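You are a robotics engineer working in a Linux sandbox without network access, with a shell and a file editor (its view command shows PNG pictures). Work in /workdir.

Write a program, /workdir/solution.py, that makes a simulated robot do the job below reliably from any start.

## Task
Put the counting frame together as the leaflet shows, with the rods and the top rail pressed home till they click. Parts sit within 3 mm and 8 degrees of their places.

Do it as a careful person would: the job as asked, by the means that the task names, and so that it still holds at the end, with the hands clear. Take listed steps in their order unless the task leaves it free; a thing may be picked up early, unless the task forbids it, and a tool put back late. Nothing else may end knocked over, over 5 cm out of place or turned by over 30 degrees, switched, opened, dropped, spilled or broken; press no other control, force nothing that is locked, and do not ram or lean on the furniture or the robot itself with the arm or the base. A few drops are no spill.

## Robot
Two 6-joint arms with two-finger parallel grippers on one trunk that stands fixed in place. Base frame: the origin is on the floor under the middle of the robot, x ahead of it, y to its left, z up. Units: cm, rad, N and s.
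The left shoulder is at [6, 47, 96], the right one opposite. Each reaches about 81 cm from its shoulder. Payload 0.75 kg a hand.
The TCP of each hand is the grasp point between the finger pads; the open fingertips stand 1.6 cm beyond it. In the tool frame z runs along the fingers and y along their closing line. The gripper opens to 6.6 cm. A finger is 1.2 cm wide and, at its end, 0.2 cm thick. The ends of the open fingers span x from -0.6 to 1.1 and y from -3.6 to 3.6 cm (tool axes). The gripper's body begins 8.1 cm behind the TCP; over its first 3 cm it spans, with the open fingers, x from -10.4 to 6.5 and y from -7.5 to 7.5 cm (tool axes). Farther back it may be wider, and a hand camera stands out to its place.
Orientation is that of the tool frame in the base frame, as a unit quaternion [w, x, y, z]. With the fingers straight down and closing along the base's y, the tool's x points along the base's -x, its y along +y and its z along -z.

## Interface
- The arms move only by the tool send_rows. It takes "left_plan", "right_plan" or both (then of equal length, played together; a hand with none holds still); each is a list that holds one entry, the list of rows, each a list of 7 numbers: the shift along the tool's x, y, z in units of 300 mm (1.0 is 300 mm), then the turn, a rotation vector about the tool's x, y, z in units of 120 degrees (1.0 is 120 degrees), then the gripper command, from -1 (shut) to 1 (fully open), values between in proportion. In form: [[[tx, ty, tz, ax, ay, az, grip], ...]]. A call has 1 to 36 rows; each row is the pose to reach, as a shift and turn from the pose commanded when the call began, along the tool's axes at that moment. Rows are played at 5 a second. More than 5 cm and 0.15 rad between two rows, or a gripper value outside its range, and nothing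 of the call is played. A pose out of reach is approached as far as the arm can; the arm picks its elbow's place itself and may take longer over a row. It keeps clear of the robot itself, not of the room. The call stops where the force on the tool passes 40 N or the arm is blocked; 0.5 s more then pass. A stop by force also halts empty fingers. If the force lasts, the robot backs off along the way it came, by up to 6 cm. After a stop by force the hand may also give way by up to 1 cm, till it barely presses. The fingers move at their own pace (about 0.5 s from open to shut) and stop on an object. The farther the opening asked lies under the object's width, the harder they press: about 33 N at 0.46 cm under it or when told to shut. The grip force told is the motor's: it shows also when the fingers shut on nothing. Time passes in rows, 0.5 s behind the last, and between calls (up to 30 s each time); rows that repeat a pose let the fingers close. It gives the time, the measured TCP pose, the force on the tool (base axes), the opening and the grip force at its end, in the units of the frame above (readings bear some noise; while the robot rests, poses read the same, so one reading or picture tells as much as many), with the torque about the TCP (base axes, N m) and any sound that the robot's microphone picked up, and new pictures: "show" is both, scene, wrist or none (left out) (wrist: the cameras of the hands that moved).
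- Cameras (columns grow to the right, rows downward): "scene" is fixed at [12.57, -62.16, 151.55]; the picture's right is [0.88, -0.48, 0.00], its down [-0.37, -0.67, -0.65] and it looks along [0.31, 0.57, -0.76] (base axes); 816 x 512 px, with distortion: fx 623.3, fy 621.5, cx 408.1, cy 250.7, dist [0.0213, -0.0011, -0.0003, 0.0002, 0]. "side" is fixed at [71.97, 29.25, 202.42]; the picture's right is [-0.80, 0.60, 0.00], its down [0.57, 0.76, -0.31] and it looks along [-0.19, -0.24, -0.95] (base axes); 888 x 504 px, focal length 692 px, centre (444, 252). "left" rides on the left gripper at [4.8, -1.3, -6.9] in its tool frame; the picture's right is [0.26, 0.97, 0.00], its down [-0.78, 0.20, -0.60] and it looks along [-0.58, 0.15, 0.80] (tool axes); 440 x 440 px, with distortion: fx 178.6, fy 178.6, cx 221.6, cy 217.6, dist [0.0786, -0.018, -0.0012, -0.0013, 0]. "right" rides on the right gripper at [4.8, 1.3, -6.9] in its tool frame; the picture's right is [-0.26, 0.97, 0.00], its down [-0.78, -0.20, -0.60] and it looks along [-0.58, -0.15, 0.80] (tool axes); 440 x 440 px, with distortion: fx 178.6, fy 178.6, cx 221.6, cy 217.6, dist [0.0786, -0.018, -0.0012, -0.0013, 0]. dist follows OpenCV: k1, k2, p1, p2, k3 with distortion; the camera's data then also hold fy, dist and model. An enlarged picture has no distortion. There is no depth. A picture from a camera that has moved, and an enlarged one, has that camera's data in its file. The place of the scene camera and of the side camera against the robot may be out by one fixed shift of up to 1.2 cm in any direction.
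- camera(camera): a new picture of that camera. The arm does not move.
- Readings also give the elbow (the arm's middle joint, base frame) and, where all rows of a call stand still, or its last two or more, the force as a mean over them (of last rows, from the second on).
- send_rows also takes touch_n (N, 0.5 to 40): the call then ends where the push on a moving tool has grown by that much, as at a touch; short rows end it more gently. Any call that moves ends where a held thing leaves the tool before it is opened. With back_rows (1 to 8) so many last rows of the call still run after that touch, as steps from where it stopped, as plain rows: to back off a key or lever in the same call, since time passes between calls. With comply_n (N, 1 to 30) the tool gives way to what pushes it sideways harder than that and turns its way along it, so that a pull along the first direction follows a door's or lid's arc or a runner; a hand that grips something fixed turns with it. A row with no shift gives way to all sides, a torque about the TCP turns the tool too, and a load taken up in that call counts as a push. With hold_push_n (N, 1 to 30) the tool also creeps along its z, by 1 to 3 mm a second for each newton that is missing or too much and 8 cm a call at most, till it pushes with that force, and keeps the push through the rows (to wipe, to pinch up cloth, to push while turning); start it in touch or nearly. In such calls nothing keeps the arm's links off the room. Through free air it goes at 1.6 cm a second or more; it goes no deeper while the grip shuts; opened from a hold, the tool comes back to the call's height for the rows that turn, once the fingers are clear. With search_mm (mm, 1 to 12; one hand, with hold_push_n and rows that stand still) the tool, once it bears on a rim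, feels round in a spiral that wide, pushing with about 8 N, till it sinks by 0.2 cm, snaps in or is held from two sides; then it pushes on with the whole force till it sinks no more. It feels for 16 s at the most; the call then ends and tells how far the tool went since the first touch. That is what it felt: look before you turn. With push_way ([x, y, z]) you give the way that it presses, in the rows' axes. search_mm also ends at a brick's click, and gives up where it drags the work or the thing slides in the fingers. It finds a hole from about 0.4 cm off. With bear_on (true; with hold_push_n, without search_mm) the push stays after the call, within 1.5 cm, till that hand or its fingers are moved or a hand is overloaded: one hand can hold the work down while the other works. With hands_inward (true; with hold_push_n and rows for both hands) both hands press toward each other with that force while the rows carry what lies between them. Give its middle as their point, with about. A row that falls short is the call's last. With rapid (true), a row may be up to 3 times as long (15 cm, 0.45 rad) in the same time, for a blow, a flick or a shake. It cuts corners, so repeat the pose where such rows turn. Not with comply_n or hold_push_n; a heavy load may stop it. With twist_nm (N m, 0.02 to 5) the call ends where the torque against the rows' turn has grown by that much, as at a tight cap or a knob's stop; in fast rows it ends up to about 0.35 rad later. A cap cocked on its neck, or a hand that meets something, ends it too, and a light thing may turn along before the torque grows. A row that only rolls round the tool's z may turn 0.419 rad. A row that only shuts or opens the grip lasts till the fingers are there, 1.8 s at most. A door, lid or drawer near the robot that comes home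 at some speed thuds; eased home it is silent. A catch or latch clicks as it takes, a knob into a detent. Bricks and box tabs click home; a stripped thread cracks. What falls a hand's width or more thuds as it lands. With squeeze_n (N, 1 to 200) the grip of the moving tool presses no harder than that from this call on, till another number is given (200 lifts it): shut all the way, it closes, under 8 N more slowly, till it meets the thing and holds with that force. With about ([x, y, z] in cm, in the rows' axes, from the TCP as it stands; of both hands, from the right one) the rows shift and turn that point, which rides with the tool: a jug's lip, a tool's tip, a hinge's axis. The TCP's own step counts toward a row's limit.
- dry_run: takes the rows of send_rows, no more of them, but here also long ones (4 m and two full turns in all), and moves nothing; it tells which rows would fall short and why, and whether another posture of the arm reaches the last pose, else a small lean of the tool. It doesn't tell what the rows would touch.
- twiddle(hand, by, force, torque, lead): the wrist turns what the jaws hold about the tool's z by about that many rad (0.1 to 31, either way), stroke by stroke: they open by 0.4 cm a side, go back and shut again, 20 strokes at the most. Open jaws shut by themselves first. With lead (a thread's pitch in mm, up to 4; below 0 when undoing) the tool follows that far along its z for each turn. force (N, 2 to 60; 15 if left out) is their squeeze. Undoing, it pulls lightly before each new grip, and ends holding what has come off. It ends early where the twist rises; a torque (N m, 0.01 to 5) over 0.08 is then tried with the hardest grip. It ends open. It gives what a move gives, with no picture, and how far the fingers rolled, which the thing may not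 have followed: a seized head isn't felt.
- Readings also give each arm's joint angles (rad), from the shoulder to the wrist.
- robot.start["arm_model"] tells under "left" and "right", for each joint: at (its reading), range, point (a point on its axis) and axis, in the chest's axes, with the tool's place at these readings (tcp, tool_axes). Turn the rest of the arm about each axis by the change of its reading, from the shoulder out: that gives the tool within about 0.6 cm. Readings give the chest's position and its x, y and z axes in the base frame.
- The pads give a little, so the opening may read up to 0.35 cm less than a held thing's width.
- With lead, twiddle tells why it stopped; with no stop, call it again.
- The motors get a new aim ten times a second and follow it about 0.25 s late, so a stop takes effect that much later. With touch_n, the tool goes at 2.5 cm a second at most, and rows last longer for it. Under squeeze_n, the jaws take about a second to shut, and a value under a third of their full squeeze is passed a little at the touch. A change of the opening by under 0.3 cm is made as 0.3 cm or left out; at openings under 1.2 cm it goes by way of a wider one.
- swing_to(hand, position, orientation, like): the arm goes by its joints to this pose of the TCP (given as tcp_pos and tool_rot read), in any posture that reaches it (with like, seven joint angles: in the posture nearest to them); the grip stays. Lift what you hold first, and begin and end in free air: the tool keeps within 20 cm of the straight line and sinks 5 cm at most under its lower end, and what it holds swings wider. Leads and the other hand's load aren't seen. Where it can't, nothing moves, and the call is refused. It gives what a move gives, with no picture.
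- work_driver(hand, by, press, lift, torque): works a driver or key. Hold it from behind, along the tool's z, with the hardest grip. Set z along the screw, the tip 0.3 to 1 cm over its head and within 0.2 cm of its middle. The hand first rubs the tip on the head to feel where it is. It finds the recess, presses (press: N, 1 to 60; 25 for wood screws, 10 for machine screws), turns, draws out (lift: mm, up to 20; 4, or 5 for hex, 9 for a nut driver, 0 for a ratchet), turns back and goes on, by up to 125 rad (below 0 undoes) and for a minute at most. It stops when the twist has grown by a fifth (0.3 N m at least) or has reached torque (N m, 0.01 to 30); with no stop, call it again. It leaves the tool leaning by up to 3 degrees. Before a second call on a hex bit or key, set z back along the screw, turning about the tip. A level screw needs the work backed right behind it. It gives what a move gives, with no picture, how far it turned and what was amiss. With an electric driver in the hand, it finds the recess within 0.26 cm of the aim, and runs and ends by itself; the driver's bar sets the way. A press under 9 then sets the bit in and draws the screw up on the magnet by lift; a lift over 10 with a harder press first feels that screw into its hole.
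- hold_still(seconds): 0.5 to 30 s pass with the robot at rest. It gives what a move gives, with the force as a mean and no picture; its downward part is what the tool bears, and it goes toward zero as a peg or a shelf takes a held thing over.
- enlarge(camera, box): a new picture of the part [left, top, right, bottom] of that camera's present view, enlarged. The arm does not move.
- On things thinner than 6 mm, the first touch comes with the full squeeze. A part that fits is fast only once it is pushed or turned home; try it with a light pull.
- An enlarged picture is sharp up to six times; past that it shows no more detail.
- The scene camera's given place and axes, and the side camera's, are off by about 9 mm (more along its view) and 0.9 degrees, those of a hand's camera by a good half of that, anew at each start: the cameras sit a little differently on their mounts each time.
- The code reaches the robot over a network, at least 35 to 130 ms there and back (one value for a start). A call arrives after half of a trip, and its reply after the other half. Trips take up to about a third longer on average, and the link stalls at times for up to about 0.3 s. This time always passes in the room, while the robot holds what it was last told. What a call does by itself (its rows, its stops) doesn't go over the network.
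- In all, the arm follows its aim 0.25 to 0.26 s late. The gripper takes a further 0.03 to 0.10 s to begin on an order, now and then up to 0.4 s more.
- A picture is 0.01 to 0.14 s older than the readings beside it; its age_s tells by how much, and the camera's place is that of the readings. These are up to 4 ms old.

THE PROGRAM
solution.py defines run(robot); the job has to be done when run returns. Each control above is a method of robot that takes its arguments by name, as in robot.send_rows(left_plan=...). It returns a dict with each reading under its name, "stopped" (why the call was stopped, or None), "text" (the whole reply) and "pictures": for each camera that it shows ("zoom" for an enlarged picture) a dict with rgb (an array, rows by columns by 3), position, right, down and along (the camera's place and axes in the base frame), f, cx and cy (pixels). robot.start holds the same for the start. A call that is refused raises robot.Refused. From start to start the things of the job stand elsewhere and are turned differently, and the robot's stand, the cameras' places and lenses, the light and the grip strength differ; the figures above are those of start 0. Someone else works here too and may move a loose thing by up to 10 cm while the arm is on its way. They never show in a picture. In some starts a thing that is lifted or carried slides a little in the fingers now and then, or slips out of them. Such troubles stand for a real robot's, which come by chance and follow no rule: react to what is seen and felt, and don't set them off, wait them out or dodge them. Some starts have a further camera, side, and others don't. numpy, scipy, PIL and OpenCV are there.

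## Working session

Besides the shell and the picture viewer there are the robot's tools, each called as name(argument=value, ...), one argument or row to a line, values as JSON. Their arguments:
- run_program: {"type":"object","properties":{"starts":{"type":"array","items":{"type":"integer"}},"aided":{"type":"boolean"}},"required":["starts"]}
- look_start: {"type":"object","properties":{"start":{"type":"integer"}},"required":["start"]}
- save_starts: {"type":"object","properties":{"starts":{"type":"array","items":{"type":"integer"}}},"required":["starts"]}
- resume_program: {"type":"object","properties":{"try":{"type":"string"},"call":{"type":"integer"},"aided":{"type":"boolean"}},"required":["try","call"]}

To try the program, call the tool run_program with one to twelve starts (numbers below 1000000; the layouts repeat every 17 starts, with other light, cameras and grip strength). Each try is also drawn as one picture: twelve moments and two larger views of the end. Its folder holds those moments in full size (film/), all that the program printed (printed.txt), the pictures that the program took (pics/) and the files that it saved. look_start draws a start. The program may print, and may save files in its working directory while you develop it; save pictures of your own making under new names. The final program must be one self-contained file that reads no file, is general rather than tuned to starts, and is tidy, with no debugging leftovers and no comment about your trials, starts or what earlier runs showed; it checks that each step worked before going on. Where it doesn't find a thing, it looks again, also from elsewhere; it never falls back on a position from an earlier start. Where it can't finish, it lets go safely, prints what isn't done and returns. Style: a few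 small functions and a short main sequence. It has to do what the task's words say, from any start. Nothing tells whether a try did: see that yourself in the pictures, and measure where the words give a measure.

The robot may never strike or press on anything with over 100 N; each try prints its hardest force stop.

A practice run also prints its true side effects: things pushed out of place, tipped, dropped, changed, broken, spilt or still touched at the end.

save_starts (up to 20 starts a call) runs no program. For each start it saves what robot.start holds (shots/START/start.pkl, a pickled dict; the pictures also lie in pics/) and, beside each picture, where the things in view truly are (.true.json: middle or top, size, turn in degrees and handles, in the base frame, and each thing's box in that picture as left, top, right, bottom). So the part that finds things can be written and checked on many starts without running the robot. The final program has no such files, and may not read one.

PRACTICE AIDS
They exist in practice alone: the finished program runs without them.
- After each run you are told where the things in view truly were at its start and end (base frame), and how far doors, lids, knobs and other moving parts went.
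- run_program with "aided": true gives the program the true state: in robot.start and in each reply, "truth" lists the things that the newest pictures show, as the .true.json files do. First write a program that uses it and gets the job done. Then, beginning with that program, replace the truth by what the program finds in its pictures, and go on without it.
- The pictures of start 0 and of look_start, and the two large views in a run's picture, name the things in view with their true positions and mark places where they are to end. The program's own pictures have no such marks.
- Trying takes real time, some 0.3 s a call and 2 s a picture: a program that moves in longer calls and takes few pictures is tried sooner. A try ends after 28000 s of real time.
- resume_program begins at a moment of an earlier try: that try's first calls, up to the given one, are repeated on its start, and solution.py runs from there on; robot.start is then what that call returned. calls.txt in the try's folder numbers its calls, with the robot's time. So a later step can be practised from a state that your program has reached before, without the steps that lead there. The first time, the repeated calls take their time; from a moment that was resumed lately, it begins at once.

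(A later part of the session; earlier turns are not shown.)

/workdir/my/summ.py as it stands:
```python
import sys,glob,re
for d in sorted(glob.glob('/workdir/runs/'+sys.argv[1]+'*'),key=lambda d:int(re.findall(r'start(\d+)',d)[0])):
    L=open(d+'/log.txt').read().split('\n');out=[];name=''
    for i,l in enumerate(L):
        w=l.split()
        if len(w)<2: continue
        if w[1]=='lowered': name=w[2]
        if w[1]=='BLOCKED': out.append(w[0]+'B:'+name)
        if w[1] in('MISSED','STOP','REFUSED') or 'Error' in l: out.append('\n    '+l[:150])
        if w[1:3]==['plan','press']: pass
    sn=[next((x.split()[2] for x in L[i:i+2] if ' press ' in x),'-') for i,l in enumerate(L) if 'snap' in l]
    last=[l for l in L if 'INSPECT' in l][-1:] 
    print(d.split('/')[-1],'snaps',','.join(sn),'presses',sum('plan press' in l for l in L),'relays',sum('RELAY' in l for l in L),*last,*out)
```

run_program(
  starts=[16,14,13,104,106,105,110,117,118],
  aided=true,
)

```text
start 16: the program ran to its end; ended at 1272 s after 825 calls; force stops 0; side effects: none; picture: runs/023_start16/film.png
truly, at the start (base frame, cm): counting frame stand middle [54.5, -5.4, 81.6], turned -95.0 degrees; yellow counting bead middle [49.1, 25.2, 73.9], turned -133.0 degrees; yellow counting bead middle [40.3, -25.2, 73.9], turned -70.0 degrees; yellow counting bead middle [65.9, 19.5, 73.9], turned -74.0 degrees; yellow counting bead middle [42.2, 24.7, 73.9], turned -122.0 degrees; red counting bead middle [45.4, 15.0, 73.9], turned 89.0 degrees; yellow counting bead middle [47.3, -21.0, 73.9], turned -69.0 degrees; yellow counting bead middle [53.5, 10.7, 73.9], turned 28.0 degrees; yellow counting bead middle [58.2, 21.1, 73.9], turned -109.0 degrees; green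 counting bead middle [53.8, -35.4, 73.9], turned -169.0 degrees; red counting bead middle [37.6, -16.2, 73.9], turned 107.0 degrees; yellow counting bead middle [36.8, 7.6, 73.9], turned -53.0 degrees; yellow counting bead middle [33.4, 24.1, 73.9], turned -7.0 degrees; yellow counting bead middle [36.8, -33.3, 73.9], turned 104.0 degrees; yellow counting bead middle [34.5, -7.7, 73.9], turned -164.0 degrees; red counting bead middle [44.5, -10.4, 73.9], turned -88.0 degrees
truly, at the end (base frame, cm): counting frame stand middle [54.6, -5.4, 81.6], turned -95.0 degrees; yellow counting bead middle [54.6, -5.4, 80.1], turned -165.0 degrees; yellow counting bead middle [54.6, -5.4, 76.3], turned -86.0 degrees; yellow counting bead middle [54.2, -9.6, 82.0], turned -125.0 degrees; yellow counting bead middle [54.9, -1.2, 80.1], turned -158.0 degrees; red counting bead middle [54.2, -9.6, 86.7], turned 134.0 degrees; yellow counting bead middle [54.9, -1.2, 78.2], turned -24.0 degrees; yellow counting bead middle [55.0, -1.2, 82.0], turned 8.0 degrees; yellow counting bead middle [54.3, -9.5, 80.1], turned -136.0 degrees; green counting bead middle [54.6, -5.4, 82.0], turned -34.0 degrees; red counting bead middle [55.0, -1.3, 86.7], turned 96.0 degrees; yellow counting bead middle [54.6, -5.4, 78.2], turned -90.0 degrees; yellow counting bead middle [54.2, -9.6, 78.2], turned -18.0 degrees; yellow counting bead middle [55.0, -1.2, 76.3], turned 158.0 degrees; yellow counting bead middle [54.2, -9.6, 76.3], turned -125.0 degrees; red counting bead middle [54.6, -5.5, 86.7], turned -74.0 degrees
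Trying again: the holder isn't where it was

start 14: the program ran to its end; ended at 1152 s after 726 calls; force stops 0; side effects: none; picture: runs/023_start14/film.png
truly, at the start (base frame, cm): counting frame stand middle [43.1, -8.9, 81.6], turned -90.0 degrees; yellow counting bead middle [23.7, 5.9, 73.9], turned -142.0 degrees; yellow counting bead middle [33.7, -31.8, 73.9], turned 49.0 degrees; yellow counting bead middle [54.2, 15.1, 73.9], turned -74.0 degrees; yellow counting bead middle [40.0, 5.8, 73.9], turned 151.0 degrees; red counting bead middle [40.8, 12.0, 73.9], turned -1.0 degrees; yellow counting bead middle [50.4, -41.6, 73.9], turned 0.0 degrees; yellow counting bead middle [21.2, 13.6, 73.9], turned 15.0 degrees; yellow counting bead middle [34.1, 4.5, 73.9], turned 0.0 degrees; green counting bead middle [39.8, -39.0, 73.9], turned -148.0 degrees; red counting bead middle [27.0, -30.2, 73.9], turned -25.0 degrees; yellow counting bead middle [46.1, 5.1, 73.9], turned -95.0 degrees; yellow counting bead middle [36.9, 18.8, 73.9], turned 22.0 degrees; yellow counting bead middle [24.9, -37.7, 73.9], turned -75.0 degrees; yellow counting bead middle [34.4, -22.1, 73.9], turned 93.0 degrees; red counting bead middle [47.9, 13.9, 73.9], turned -144.0 degrees
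truly, at the end (base frame, cm): counting frame stand middle [43.1, -8.9, 81.6], turned -90.0 degrees; yellow counting bead middle [43.1, -13.1, 76.3], turned 163.0 degrees; yellow counting bead middle [43.1, -4.7, 76.3], turned 111.0 degrees; yellow counting bead middle [43.1, -8.9, 80.1], turned -120.0 degrees; yellow counting bead middle [43.1, -4.7, 80.1], turned 161.0 degrees; red counting bead middle [43.2, -8.9, 86.7], turned 17.0 degrees; yellow counting bead middle [43.1, -13.1, 82.0], turned 101.0 degrees; yellow counting bead middle [43.1, -4.7, 78.2], turned 97.0 degrees; yellow counting bead middle [43.1, -13.1, 78.2], turned -4.0 degrees; green counting bead middle [43.1, -8.9, 82.0], turned -60.0 degrees; red counting bead middle [43.1, -4.7, 86.7], turned -62.0 degrees; yellow counting bead middle [43.1, -13.1, 80.1], turned -94.0 degrees; yellow counting bead middle [43.1, -8.9, 78.2], turned -21.0 degrees; yellow counting bead middle [43.1, -4.7, 82.0], turned -174.0 degrees; yellow counting bead middle [43.1, -8.9, 76.3], turned 126.0 degrees; red counting bead middle [43.1, -13.0, 86.7], turned -166.0 degrees

start 13: the program ran to its end; ended at 1210 s after 810 calls; force stops 0; side effects: none; picture: runs/023_start13/film.png
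truly, at the start (base frame, cm): counting frame stand middle [53.4, -15.1, 81.6], turned -92.0 degrees; yellow counting bead middle [64.5, 12.9, 73.9], turned -67.0 degrees; yellow counting bead middle [33.8, -44.6, 73.9], turned -69.0 degrees; yellow counting bead middle [48.0, 15.8, 73.9], turned 128.0 degrees; yellow counting bead middle [30.7, 9.8, 73.9], turned 126.0 degrees; red counting bead middle [30.6, -7.5, 73.9], turned 97.0 degrees; yellow counting bead middle [41.2, -34.3, 73.9], turned 109.0 degrees; yellow counting bead middle [38.9, 5.2, 73.9], turned 164.0 degrees; yellow counting bead middle [38.9, -0.7, 73.9], turned 5.0 degrees; green counting bead middle [48.1, -33.5, 73.9], turned 11.0 degrees; red counting bead middle [44.3, -44.2, 73.9], turned 93.0 degrees; yellow counting bead middle [48.0, 9.3, 73.9], turned -119.0 degrees; yellow counting bead middle [39.1, 15.7, 73.9], turned 175.0 degrees; yellow counting bead middle [35.4, -34.6, 73.9], turned -88.0 degrees; yellow counting bead middle [31.0, -20.1, 73.9], turned -160.0 degrees; red counting bead middle [57.1, 3.0, 73.9], turned 2.0 degrees
truly, at the end (base frame, cm): counting frame stand middle [53.3, -15.0, 81.6], turned -91.0 degrees; yellow counting bead middle [53.3, -19.2, 82.0], turned -92.0 degrees; yellow counting bead middle [53.3, -10.8, 76.3], turned 36.0 degrees; yellow counting bead middle [53.4, -10.9, 82.0], turned 63.0 degrees; yellow counting bead middle [53.4, -10.9, 80.1], turned 140.0 degrees; red counting bead middle [53.3, -15.0, 86.7], turned 115.0 degrees; yellow counting bead middle [53.3, -10.9, 78.2], turned 157.0 degrees; yellow counting bead middle [53.3, -19.2, 78.2], turned 166.0 degrees; yellow counting bead middle [53.2, -15.0, 78.2], turned 23.0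 degrees; green counting bead middle [53.3, -15.0, 82.0], turned 76.0 degrees; red counting bead middle [53.4, -10.9, 86.7], turned 176.0 degrees; yellow counting bead middle [53.3, -15.0, 80.1], turned -141.0 degrees; yellow counting bead middle [53.2, -19.3, 80.1], turned 173.0 degrees; yellow counting bead middle [53.2, -15.0, 76.3], turned -88.0 degrees; yellow counting bead middle [53.3, -19.2, 76.3], turned -99.0 degrees; red counting bead middle [53.3, -19.2, 86.7], turned -23.0 degrees
Trying again: the bead isn't where it was

start 104: the program ran to its end; ended at 1245 s after 809 calls; force stops 0; side effects: none; picture: runs/023_start104/film.png
truly, at the start (base frame, cm): counting frame stand middle [51.6, -4.9, 81.6], turned -100.0 degrees; yellow counting bead middle [53.4, 26.2, 73.9], turned -57.0 degrees; yellow counting bead middle [41.6, -25.5, 73.9], turned 0.0 degrees; yellow counting bead middle [44.1, 22.9, 73.9], turned -23.0 degrees; yellow counting bead middle [57.1, 16.6, 73.9], turned 127.0 degrees; red counting bead middle [48.3, 10.1, 73.9], turned -86.0 degrees; yellow counting bead middle [52.8, -36.4, 73.9], turned 131.0 degrees; yellow counting bead middle [37.1, 21.2, 73.9], turned -145.0 degrees; yellow counting bead middle [39.1, 11.9, 73.9], turned -14.0 degrees; green counting bead middle [34.1, -27.8, 73.9], turned -145.0 degrees; red counting bead middle [40.3, -15.6, 73.9], turned 64.0 degrees; yellow counting bead middle [50.3, 16.5, 73.9], turned -9.0 degrees; yellow counting bead middle [30.1, 15.9, 73.9], turned 0.0 degrees; yellow counting bead middle [59.8, -32.7, 73.9], turned -173.0 degrees; yellow counting bead middle [35.7, -36.5, 73.9], turned 166.0 degrees; red counting bead middle [57.2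, 9.9, 73.9], turned -96.0 degrees
truly, at the end (base frame, cm): counting frame stand middle [51.6, -4.9, 81.6], turned -100.0 degrees; yellow counting bead middle [50.8, -9.1, 80.1], turned -72.0 degrees; yellow counting bead middle [51.5, -4.9, 76.3], turned 28.0 degrees; yellow counting bead middle [51.5, -4.9, 80.1], turned -54.0 degrees; yellow counting bead middle [50.9, -9.0, 82.0], turned 124.0 degrees; red counting bead middle [51.6, -4.9, 86.7], turned -122.0 degrees; yellow counting bead middle [52.2, -0.8, 78.2], turned -112.0 degrees; yellow counting bead middle [52.2, -0.8, 80.1], turned 146.0 degrees; yellow counting bead middle [50.9, -9.0, 78.2], turned -3.0 degrees; green counting bead middle [51.6, -4.9, 82.0], turned -112.0 degrees; red counting bead middle [52.3, -0.7, 86.7], turned 95.0 degrees; yellow counting bead middle [52.2, -0.8, 82.0], turned -80.0 degrees; yellow counting bead middle [51.5, -4.9, 78.2], turned -47.0 degrees; yellow counting bead middle [50.9, -9.0, 76.3], turned -93.0 degrees; yellow counting bead middle [52.3, -0.8, 76.3], turned -112.0 degrees; red counting bead middle [50.9, -9.1, 86.7], turned -120.0 degrees
Trying again: the holder isn't where it was

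start 106: the program ran to its end; ended at 1044 s after 704 calls; force stops 0; side effects: none; picture: runs/023_start106/film.png
truly, at the start (base frame, cm): counting frame stand middle [48.7, -16.2, 81.6], turned -88.0 degrees; yellow counting bead middle [26.4, 8.6, 73.9], turned 69.0 degrees; yellow counting bead middle [24.7, -19.2, 73.9], turned -51.0 degrees; yellow counting bead middle [45.2, 0.9, 73.9], turned 2.0 degrees; yellow counting bead middle [28.2, 1.8, 73.9], turned -62.0 degrees; red counting bead middle [36.1, 12.1, 73.9], turned -162.0 degrees; yellow counting bead middle [35.3, -38.5, 73.9], turned -178.0 degrees; yellow counting bead middle [43.7, 13.3, 73.9], turned -104.0 degrees; yellow counting bead middle [52.3, 15.6, 73.9], turned -122.0 degrees; green counting bead middle [34.7, -44.8, 73.9], turned -42.0 degrees; red counting bead middle [30.1, -26.3, 73.9], turned -99.0 degrees; yellow counting bead middle [51.0, 6.2, 73.9], turned -161.0 degrees; yellow counting bead middle [29.6, 16.6, 73.9], turned 41.0 degrees; yellow counting bead middle [42.5, -32.3, 73.9], turned -84.0 degrees; yellow counting bead middle [36.3, -29.1, 73.9], turned 102.0 degrees; red counting bead middle [36.9, 0.9, 73.9], turned 8.0 degrees
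truly, at the end (base frame, cm): counting frame stand middle [48.7, -16.1, 81.6], turned -88.0 degrees; yellow counting bead middle [48.8, -20.3, 78.2], turned 77.0 degrees; yellow counting bead middle [48.6, -16.0, 76.3], turned -158.0 degrees; yellow counting bead middle [48.5, -11.9, 80.1], turned 43.0 degrees; yellow counting bead middle [48.6, -16.0, 78.2], turned -95.0 degrees; red counting bead middle [48.8, -20.2, 86.7], turned -161.0 degrees; yellow counting bead middle [48.5, -11.9, 76.3], turned -98.0 degrees; yellow counting bead middle [48.5, -11.9, 82.0], turned -117.0 degrees; yellow counting bead middle [48.8, -20.3, 82.0], turned -69.0 degrees; green counting bead middle [48.6, -16.0, 82.0], turned 58.0 degrees; red counting bead middle [48.5, -11.8, 86.7], turned -120.0 degrees; yellow counting bead middle [48.8, -20.3, 80.1], turned -129.0 degrees; yellow counting bead middle [48.6, -16.0, 80.1], turned 30.0 degrees; yellow counting bead middle [48.4, -11.9, 78.2], turned -14.0 degrees; yellow counting bead middle [48.8, -20.3, 76.3], turned 171.0 degrees; red counting bead middle [48.7, -16.0, 86.7], turned -16.0 degrees

start 105: the program ran to its end; ended at 826 s after 497 calls; force stops 0; side effects: none; picture: runs/023_start105/film.png
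truly, at the start (base frame, cm): counting frame stand middle [57.0, -9.3, 81.6], turned -85.0 degrees; yellow counting bead middle [54.5, 6.4, 73.9], turned -58.0 degrees; yellow counting bead middle [36.8, -35.5, 73.9], turned 107.0 degrees; yellow counting bead middle [38.7, 8.7, 73.9], turned -124.0 degrees; yellow counting bead middle [45.2, 6.9, 73.9], turned 40.0 degrees; red counting bead middle [54.6, 13.3, 73.9], turned -9.0 degrees; yellow counting bead middle [52.1, -31.5, 73.9], turned -89.0 degrees; yellow counting bead middle [65.1, 18.7, 73.9], turned -31.0 degrees; yellow counting bead middle [38.3, 18.2, 73.9], turned -169.0 degrees; green counting bead middle [61.5, -41.6, 73.9], turned -28.0 degrees; red counting bead middle [45.0, -32.5, 73.9], turned -136.0 degrees; yellow counting bead middle [55.0, 20.4, 73.9], turned -153.0 degrees; yellow counting bead middle [47.5, 19.4, 73.9], turned -169.0 degrees; yellow counting bead middle [37.4, -21.5, 73.9], turned 99.0 degrees; yellow counting bead middle [45.7, -23.6, 73.9], turned 116.0 degrees; red counting bead middle [61.0, 9.6, 73.9], turned -160.0 degrees
truly, at the end (base frame, cm): counting frame stand middle [57.0, -9.3, 81.6], turned -86.0 degrees; yellow counting bead middle [54.5, 6.4, 73.9], turned -58.0 degrees; yellow counting bead middle [56.7, -5.2, 76.3], turned 120.0 degrees; yellow counting bead middle [57.0, -9.3, 78.2], turned -125.0 degrees; yellow counting bead middle [57.4, -13.5, 78.2], turned 70.0 degrees; red counting bead middle [54.6, 13.3, 73.9], turned -9.0 degrees; yellow counting bead middle [56.7, -5.1, 78.2], turned -72.0 degrees; yellow counting bead middle [65.1, 18.7, 73.9], turned -31.0 degrees; yellow counting bead middle [56.7, -5.1, 80.1], turned 179.0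 degrees; green counting bead middle [61.5, -41.6, 73.9], turned -28.0 degrees; red counting bead middle [45.0, -32.5, 73.9], turned -136.0 degrees; yellow counting bead middle [36.7, 10.2, 73.9], turned -173.0 degrees; yellow counting bead middle [57.0, -9.4, 80.1], turned -179.0 degrees; yellow counting bead middle [57.0, -9.3, 76.3], turned 83.0 degrees; yellow counting bead middle [57.3, -13.5, 76.3], turned -178.0 degrees; red counting bead middle [61.0, 9.6, 73.9], turned -160.0 degrees
Trying again: the bead isn't where it was
Trying again: the right arm has no clear way
Trying again: the right arm has no clear way
Trying again: the right arm has no clear way
Trying again: the right arm has no clear way
Not done: yellow bead, yellow bead, green bead, yellow bead, beam, red bead, red bead, red bead, rail
The hand stays where it is: the right arm has no clear way

start 110: the program ran to its end; ended at 1159 s after 729 calls; force stops 0; side effects: none; picture: runs/023_start110/film.png
truly, at the start (base frame, cm): counting frame stand middle [45.1, -3.0, 81.6], turned -91.0 degrees; yellow counting bead middle [47.0, 13.1, 73.9], turned -12.0 degrees; yellow counting bead middle [31.4, -13.4, 73.9], turned 69.0 degrees; yellow counting bead middle [37.5, 18.1, 73.9], turned -174.0 degrees; yellow counting bead middle [56.5, 24.0, 73.9], turned 78.0 degrees; red counting bead middle [36.9, 25.3, 73.9], turned -153.0 degrees; yellow counting bead middle [38.1, -26.9, 73.9], turned 56.0 degrees; yellow counting bead middle [23.0, 10.4, 73.9], turned -11.0 degrees; yellow counting bead middle [30.2, 18.1, 73.9], turned 124.0 degrees; green counting bead middle [29.1, -26.8, 73.9], turned -1.0 degrees; red counting bead middle [22.7, -17.4, 73.9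], turned 140.0 degrees; yellow counting bead middle [29.2, 8.7, 73.9], turned 170.0 degrees; yellow counting bead middle [23.6, 19.3, 73.9], turned -74.0 degrees; yellow counting bead middle [44.5, -36.3, 73.9], turned -83.0 degrees; yellow counting bead middle [23.4, -27.8, 73.9], turned 10.0 degrees; red counting bead middle [25.2, 26.4, 73.9], turned -94.0 degrees
truly, at the end (base frame, cm): counting frame stand middle [45.1, -3.0, 81.6], turned -91.0 degrees; yellow counting bead middle [45.2, 1.2, 82.0], turned -81.0 degrees; yellow counting bead middle [45.0, -7.2, 76.3], turned 69.0 degrees; yellow counting bead middle [45.0, -7.3, 80.1], turned -169.0 degrees; yellow counting bead middle [45.0, -7.2, 82.0], turned 63.0 degrees; red counting bead middle [45.0, -7.2, 86.7], turned -159.0 degrees; yellow counting bead middle [45.1, 1.2, 76.3], turned 53.0 degrees; yellow counting bead middle [45.1, 1.2, 78.2], turned -80.0 degrees; yellow counting bead middle [45.1, -3.0, 80.1], turned 132.0 degrees; green counting bead middle [45.1, -3.0, 82.0], turned -26.0 degrees; red counting bead middle [45.2, 1.2, 86.7], turned 86.0 degrees; yellow counting bead middle [45.1, -3.0, 78.2], turned 155.0 degrees; yellow counting bead middle [45.2, 1.1, 80.1], turned -4.0 degrees; yellow counting bead middle [45.1, -3.0, 76.3], turned 35.0 degrees; yellow counting bead middle [45.0, -7.3, 78.2], turned -96.0 degrees; red counting bead middle [45.1, -3.1, 86.7], turned -37.0 degrees

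start 117: the program ran to its end; ended at 1232 s after 732 calls; force stops 0; side effects: none; picture: runs/023_start117/film.png
truly, at the start (base frame, cm): counting frame stand middle [54.7, -0.3, 81.6], turned -89.0 degrees; yellow counting bead middle [36.2, 12.8, 73.9], turned 112.0 degrees; yellow counting bead middle [48.5, -20.9, 73.9], turned 70.0 degrees; yellow counting bead middle [30.5, 5.2, 73.9], turned 177.0 degrees; yellow counting bead middle [47.9, 25.6, 73.9], turned 113.0 degrees; red counting bead middle [41.6, 24.8, 73.9], turned -10.0 degrees; yellow counting bead middle [47.9, -31.0, 73.9], turned -25.0 degrees; yellow counting bead middle [48.3, 31.5, 73.9], turned 98.0 degrees; yellow counting bead middle [33.5, 19.6, 73.9], turned -35.0 degrees; green counting bead middle [57.0, -30.5, 73.9], turned -148.0 degrees; red counting bead middle [46.3, -14.2, 73.9], turned -174.0 degrees; yellow counting bead middle [35.2, 28.8, 73.9], turned 78.0 degrees; yellow counting bead middle [51.0, 16.8, 73.9], turned 152.0 degrees; yellow counting bead middle [41.7, -29.1, 73.9], turned 82.0 degrees; yellow counting bead middle [42.0, 15.5, 73.9], turned -4.0 degrees; red counting bead middle [54.7, 26.2, 73.9], turned 73.0 degrees
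truly, at the end (base frame, cm): counting frame stand middle [54.7, -0.3, 81.6], turned -89.0 degrees; yellow counting bead middle [54.7, -0.4, 78.2], turned 82.0 degrees; yellow counting bead middle [54.8, -4.6, 80.1], turned 88.0 degrees; yellow counting bead middle [54.7, 3.9, 82.0], turned 125.0 degrees; yellow counting bead middle [54.7, 3.9, 80.1], turned 16.0 degrees; red counting bead middle [54.7, 3.9, 86.7], turned -90.0 degrees; yellow counting bead middle [54.7, -4.6, 78.2], turned 78.0 degrees; yellow counting bead middle [54.7, 3.9, 78.2], turned 74.0 degrees; yellow counting bead middle [54.7, -0.3, 76.3], turned 9.0 degrees; green counting bead middle [54.7, -0.4, 82.0], turned -48.0 degrees; red counting bead middle [54.8, -4.6, 86.7], turned -163.0 degrees; yellow counting bead middle [54.7, 3.9, 76.3], turned -7.0 degrees; yellow counting bead middle [54.8, -4.5, 82.0], turned 97.0 degrees; yellow counting bead middle [54.7, -4.5, 76.3], turned 148.0 degrees; yellow counting bead middle [54.7, -0.3, 80.1], turned 20.0 degrees; red counting bead middle [54.7, -0.4, 86.7], turned 19.0 degrees

start 118: the program ran to its end; ended at 1262 s after 759 calls; force stops 0; side effects: none; picture: runs/023_start118/film.png
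truly, at the start (base frame, cm): counting frame stand middle [54.5, -5.4, 81.6], turned -95.0 degrees; yellow counting bead middle [49.1, 25.2, 73.9], turned -133.0 degrees; yellow counting bead middle [40.3, -25.2, 73.9], turned -70.0 degrees; yellow counting bead middle [65.9, 19.5, 73.9], turned -74.0 degrees; yellow counting bead middle [42.2, 24.7, 73.9], turned -122.0 degrees; red counting bead middle [45.4, 15.0, 73.9], turned 89.0 degrees; yellow counting bead middle [47.3, -21.0, 73.9], turned -69.0 degrees; yellow counting bead middle [53.5, 10.7, 73.9], turned 28.0 degrees; yellow counting bead middle [58.2, 21.1, 73.9], turned -109.0 degrees; green counting bead middle [53.8, -35.4, 73.9], turned -169.0 degrees; red counting bead middle [37.6, -16.2, 73.9], turned 107.0 degrees; yellow counting bead middle [36.8, 7.6, 73.9], turned -53.0 degrees; yellow counting bead middle [33.4, 24.1, 73.9], turned -7.0 degrees; yellow counting bead middle [36.8, -33.3, 73.9], turned 104.0 degrees; yellow counting bead middle [34.5, -7.7, 73.9], turned -164.0 degrees; red counting bead middle [44.5, -10.4, 73.9], turned -88.0 degrees
truly, at the end (base frame, cm): counting frame stand middle [54.5, -5.4, 81.6], turned -95.0 degrees; yellow counting bead middle [54.5, -5.4, 80.1], turned -160.0 degrees; yellow counting bead middle [54.5, -5.4, 76.3], turned -81.0 degrees; yellow counting bead middle [54.2, -9.6, 82.0], turned -121.0 degrees; yellow counting bead middle [54.8, -1.2, 80.1], turned -145.0 degrees; red counting bead middle [54.1, -9.5, 86.7], turned 134.0 degrees; yellow counting bead middle [54.9, -1.2, 78.2], turned 5.0 degrees; yellow counting bead middle [54.8, -1.2, 82.0], turned 9.0 degrees; yellow counting bead middle [54.1, -9.5, 80.1], turned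 -141.0 degrees; green counting bead middle [54.5, -5.4, 82.0], turned -22.0 degrees; red counting bead middle [54.9, -1.3, 86.7], turned 95.0 degrees; yellow counting bead middle [54.5, -5.4, 78.2], turned -34.0 degrees; yellow counting bead middle [54.2, -9.6, 78.2], turned -25.0 degrees; yellow counting bead middle [54.9, -1.2, 76.3], turned 159.0 degrees; yellow counting bead middle [54.1, -9.6, 76.3], turned -123.0 degrees; red counting bead middle [54.5, -5.4, 86.7], turned -72.0 degrees
```

```bash
cd /workdir/my; ls; wc -l p*.py; python summ.py 023; cat ../runs/023_start105/log.txt | tail -80
```

```text
ba.py
ba1.txt
ba6.txt
ba_004_start0.pkl
ba_005_start1.pkl
ba_005_start6.pkl
build.py
col.py
core.py
dev.py
dims.pkl
dims.py
dims0.py
ed.py
ends.py
exp_head.py
f1.txt
f6.txt
fitk.py
grab.py
gripv.py
kin.py
lag.py
m.png
m1.png
m2.png
m3.png
mont.py
moved.py
mv.py
ortho.py
p1_geo.py
p2_vision.py
p3_arm.py
p4_motion.py
p5_find.py
p6_bench.py
p7_plan.py
p8_job.py
p9_main.py
plot.py
pnp0.py
rec.py
replay.py
scenes0.png
scenes12.png
scenes6.png
sides.png
summ.py
t1.py
t14.py
t16.py
t2.py
t_beaddim.py
t_bench.py
t_cal.py
t_cover.py
t_dot.py
t_ease.py
t_find.py
t_find2.py
t_find3.py
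t_finger.py
t_free.py
t_held.py
t_held2.py
t_hold.py
t_move.py
t_plan.py
t_plat.py
t_rail.py
t_rail2.py
t_reach.py
t_rim.py
t_rodz.py
t_slab.py
t_stand.py
t_stiff.py
t_surv.py
t_tip.py
t_true.py
t_v.py
t_why.py
why.py
x_all.py
x_fine.py
x_only.py
x_probe.py
x_rods.py
x_survey.py
  182 p1_geo.py
  162 p2_vision.py
   67 p3_arm.py
  157 p4_motion.py
  204 p5_find.py
  156 p6_bench.py
  113 p7_plan.py
  241 p8_job.py
   95 p9_main.py
   11 plot.py
   21 pnp0.py
 1409 total
023_start13 snaps 22,26,14,22 presses 4 relays 4 [809] INSPECT rail 0.82 [-0.01  0.03 -0.07  0.   -0.12 -0.  ] v227 
    [338] MISSED the bead isn't where it was [624]B:beam [775]B:rail
023_start14 snaps 18,18,18,14 presses 4 relays 1 [725] INSPECT rail 0.85 [-0.    0.01 -0.01  0.    0.06  0.  ] v213 [52]B:rod [543]B:beam [688]B:rail
023_start16 snaps 26,14,30,14 presses 4 relays 4 [824] INSPECT rail 0.9 [-0.01  0.01 -0.03 -0.   -0.1   0.  ] v223 
    [46] MISSED the holder isn't where it was [649]B:beam
023_start104 snaps 14,14,26,18 presses 4 relays 3 [808] INSPECT rail 0.81 [ 0.01  0.02 -0.05  0.    0.26  0.  ] v220 
    [45] MISSED the holder isn't where it was [637]B:beam
023_start105 snaps 22,26,30 presses 3 relays 3 [496] INSPECT bead 0.26 [-0.   -0.01  0.11  0.    0.    0.  ] v133 
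    [455] MISSED the bead isn't where it was 
    [497] MISSED the right arm has no clear way 
    [497] MISSED the right arm has no clear way 
    [497] MISSED the right arm has no clear way 
    [497] MISSED the right arm has no clear way
023_start106 snaps 30,18,22,18 presses 4 relays 1 [703] INSPECT rail 0.87 [-0.01  0.02 -0.04  0.   -0.1   0.  ] v201
023_start110 snaps 22,10,18,14 presses 4 relays 2 [728] INSPECT rail 0.84 [-0.01  0.01 -0.    0.   -0.22  0.  ] v204
023_start117 snaps 18,26,22,3 presses 4 relays 0 [731] INSPECT rail 0.86 [ 0.01  0.   -0.04 -0.    0.06 -0.  ] v206 [54]B:rod [575]B:beam
023_start118 snaps 18,30,22,- presses 3 relays 4 [758] INSPECT rail 0.86 [-0.    0.03 -0.04 -0.    0.33 -0.  ] v207
[370] carry 0.89
[374] held bead 0.66 [ 0.  0.  0. -0.  0. -0.] 3.44 v103
[374] sight stand 0.86 [-0.03  0.05  0.04] [-0.31 -0.1 ] v104
[375] come_down [-0.03 -0.07 -0.27]
[376] come_down [-0.05  0.01 -0.06]
[378] held bead 0.65 [ 0.  0.  0. -0. -0. -0.] 3.44 v105
[378] sight stand 0.89 [-0.06 -0.04 -0.02] [-0.15 -0.06] v106
[379] come_down [-0.03  0.   -0.17]
[380] come_down [0.08 0.05 0.07]
[381] lowered bead 17.35 [-0.01 -0.1   0.11 -0.   -0.   -0.  ] [3.3 3.4 5.4]
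[382] lowered bead 16.6 [-0.03 -0.1   0.08 -0.   -0.   -0.  ] [2.1 3.5 5.1]
[388] sight stand 0.88 [ 0.08 -0.05 -0.02] [-0.21  0.33] v107
[388] INSPECT bead 0.79 [ 0.   -0.01  0.01  0.    0.    0.  ] v108
[388] PLAN bead yellow -inf
[388] RELAY [47.85 19.59 73.97] left [42.    4.   73.97]
[392] sight bead 0.83 [-0.03 -0.05 -0.14] v109
[393] come_down [ 0.15 -0.06  0.12]
[394] sight bead 0.85 [ 0.02  0.   -0.03] v110
[395] at grasp [-0.23  0.14  0.01 -0.    0.   -0.  ]
[400] held bead 0.71 [-0.07 -0.02  0.01 -0.   -0.01 -0.  ] 3.44 v111
[402] come_down [-0.05 -0.08  0.05]
[404]   with right 0.93 [42.    4.   73.97] pitch 35 az 58 62
[408] sight bead 0.76 [-0.02 -0.03 -0.03] v112
[409] come_down [ 0.05  0.05 -0.05]
[410] sight bead 0.71 [0.02 0.03 0.02] v113
[411] at grasp [-0.02 -0.13  0.08 -0.    0.    0.  ]
[416] held bead 0.69 [-0.06  0.01  0.02  0.01 -0.01 -0.01] 3.44 v114
[416] carry 0.98
[420] held bead 0.67 [ 0.   -0.    0.01  0.    0.   -0.  ] 3.44 v115
[420] sight stand 0.85 [0.01 0.04 0.05] [-0.48 -0.03] v116
[421] come_down [-0.01 -0.11 -0.24]
[422] come_down [-0.01  0.05 -0.12]
[424] held bead 0.67 [ 0.  0. -0. -0.  0.  0.] 3.44 v117
[424] sight stand 0.84 [-0.02 -0.01  0.03] [-0.47  0.02] v118
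[425] come_down [-0.08  0.05 -0.09]
[426] lowered bead 17.35 [-0.01 -0.02 -0.15 -0.   -0.   -0.  ] [-7.  -3.1  2.2]
[427] lowered bead 16.6 [ 0.05 -0.02 -0.11 -0.    0.    0.  ] [2.8 1.4 3.8]
[428] TEXT heard: thud
[433] sight stand 0.91 [ 0.01  0.01 -0.08] [-0.16  0.17] v119
[433] INSPECT bead 0.8 [-0.02 -0.01 -0.    0.    0.    0.  ] v120
[433] PLAN bead yellow -inf
[433] RELAY [55.32 20.61 73.97] left [42.    4.   73.97]
[437] sight bead 0.85 [-0.03 -0.01 -0.19] v121
[438] come_down [ 0.07 -0.02 -0.01]
[439] sight bead 0.83 [ 0.   -0.04 -0.03] v122
[440] at grasp [-0.01  0.01  0.09  0.    0.   -0.  ]
[445] held bead 0.76 [-0.08 -0.01  0.01  0.   -0.01 -0.01] 3.44 v123
[447] come_down [ 0.06 -0.06  0.04]
[449]   with right 0.85 [42.    4.   73.97] pitch 35 az 58 78
[453] sight bead 0.8 [-0.2   0.35 -0.03] v124
[454] come_down [ 0.04 -0.01 -0.09]
[455] sight bead 0.0 [-0.  0.  0.] v125
[455] MISSED the bead isn't where it was
[488]    try stand [57.35 -9.16] 0.45 [57.4  -9.19 73.02]
[488] FOUND stand 0.45
[488]    try holder [ 59.41 -27.06] 0.5 [ 59.47 -27.13  73.02]
[488] FOUND holder 0.5 [ 59.47 -27.13  73.02]
[488]    try beam [47.93 -8.63] 0.47 [47.92 -8.65 73.02]
[488] FOUND beam 0.47 [47.92 -8.65 73.02]
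[488]    try rail [38.77 -7.98] 0.6 [38.78 -7.98 73.02]
[488] FOUND rail 0.6 [38.78 -7.98 73.02]
[488] FOUND beads y0.44 r0.55 r0.52 y0.34 g0.50 r0.60 y0.48 y0.21 y0.09 y0.05 y0.15 y0.06 y0.06 y0.04
[488] FOUND rod 0.04
[488] FOUND rod 0.05
[488] FOUND rod 0.04
[488] survey 22 73.02 [57.4  -9.19 73.02]
[490] sight stand 0.86 [-0.06  0.06  0.05] [-0.19  0.15] v126
[490] INSPECT bead 0.19 [ 0.   -0.    0.04  0.    0.    0.  ] v127
[492] sight stand 0.89 [ 0.01 -0.07  0.04] [0.02 0.26] v128
[492] INSPECT bead 0.29 [ 0.01 -0.01  0.09  0.    0.    0.  ] v129
[494] sight stand 0.91 [ 0.01  0.   -0.01] [-0.22  0.03] v130
[494] INSPECT bead 0.28 [ 0.01 -0.    0.14  0.    0.    0.  ] v131
[496] sight stand 0.91 [ 0.05 -0.    0.03] [-0.03  0.22] v132
[496] INSPECT bead 0.26 [-0.   -0.01  0.11  0.    0.    0.  ] v133
[496] PLAN bead yellow 0.9
[496]   with right 0.9 [37.05 10.41 73.97] pitch 35 az 64 78
[497] MISSED the right arm has no clear way
[497] MISSED the right arm has no clear way
[497] MISSED the right arm has no clear way
[497] MISSED the right arm has no clear way
```

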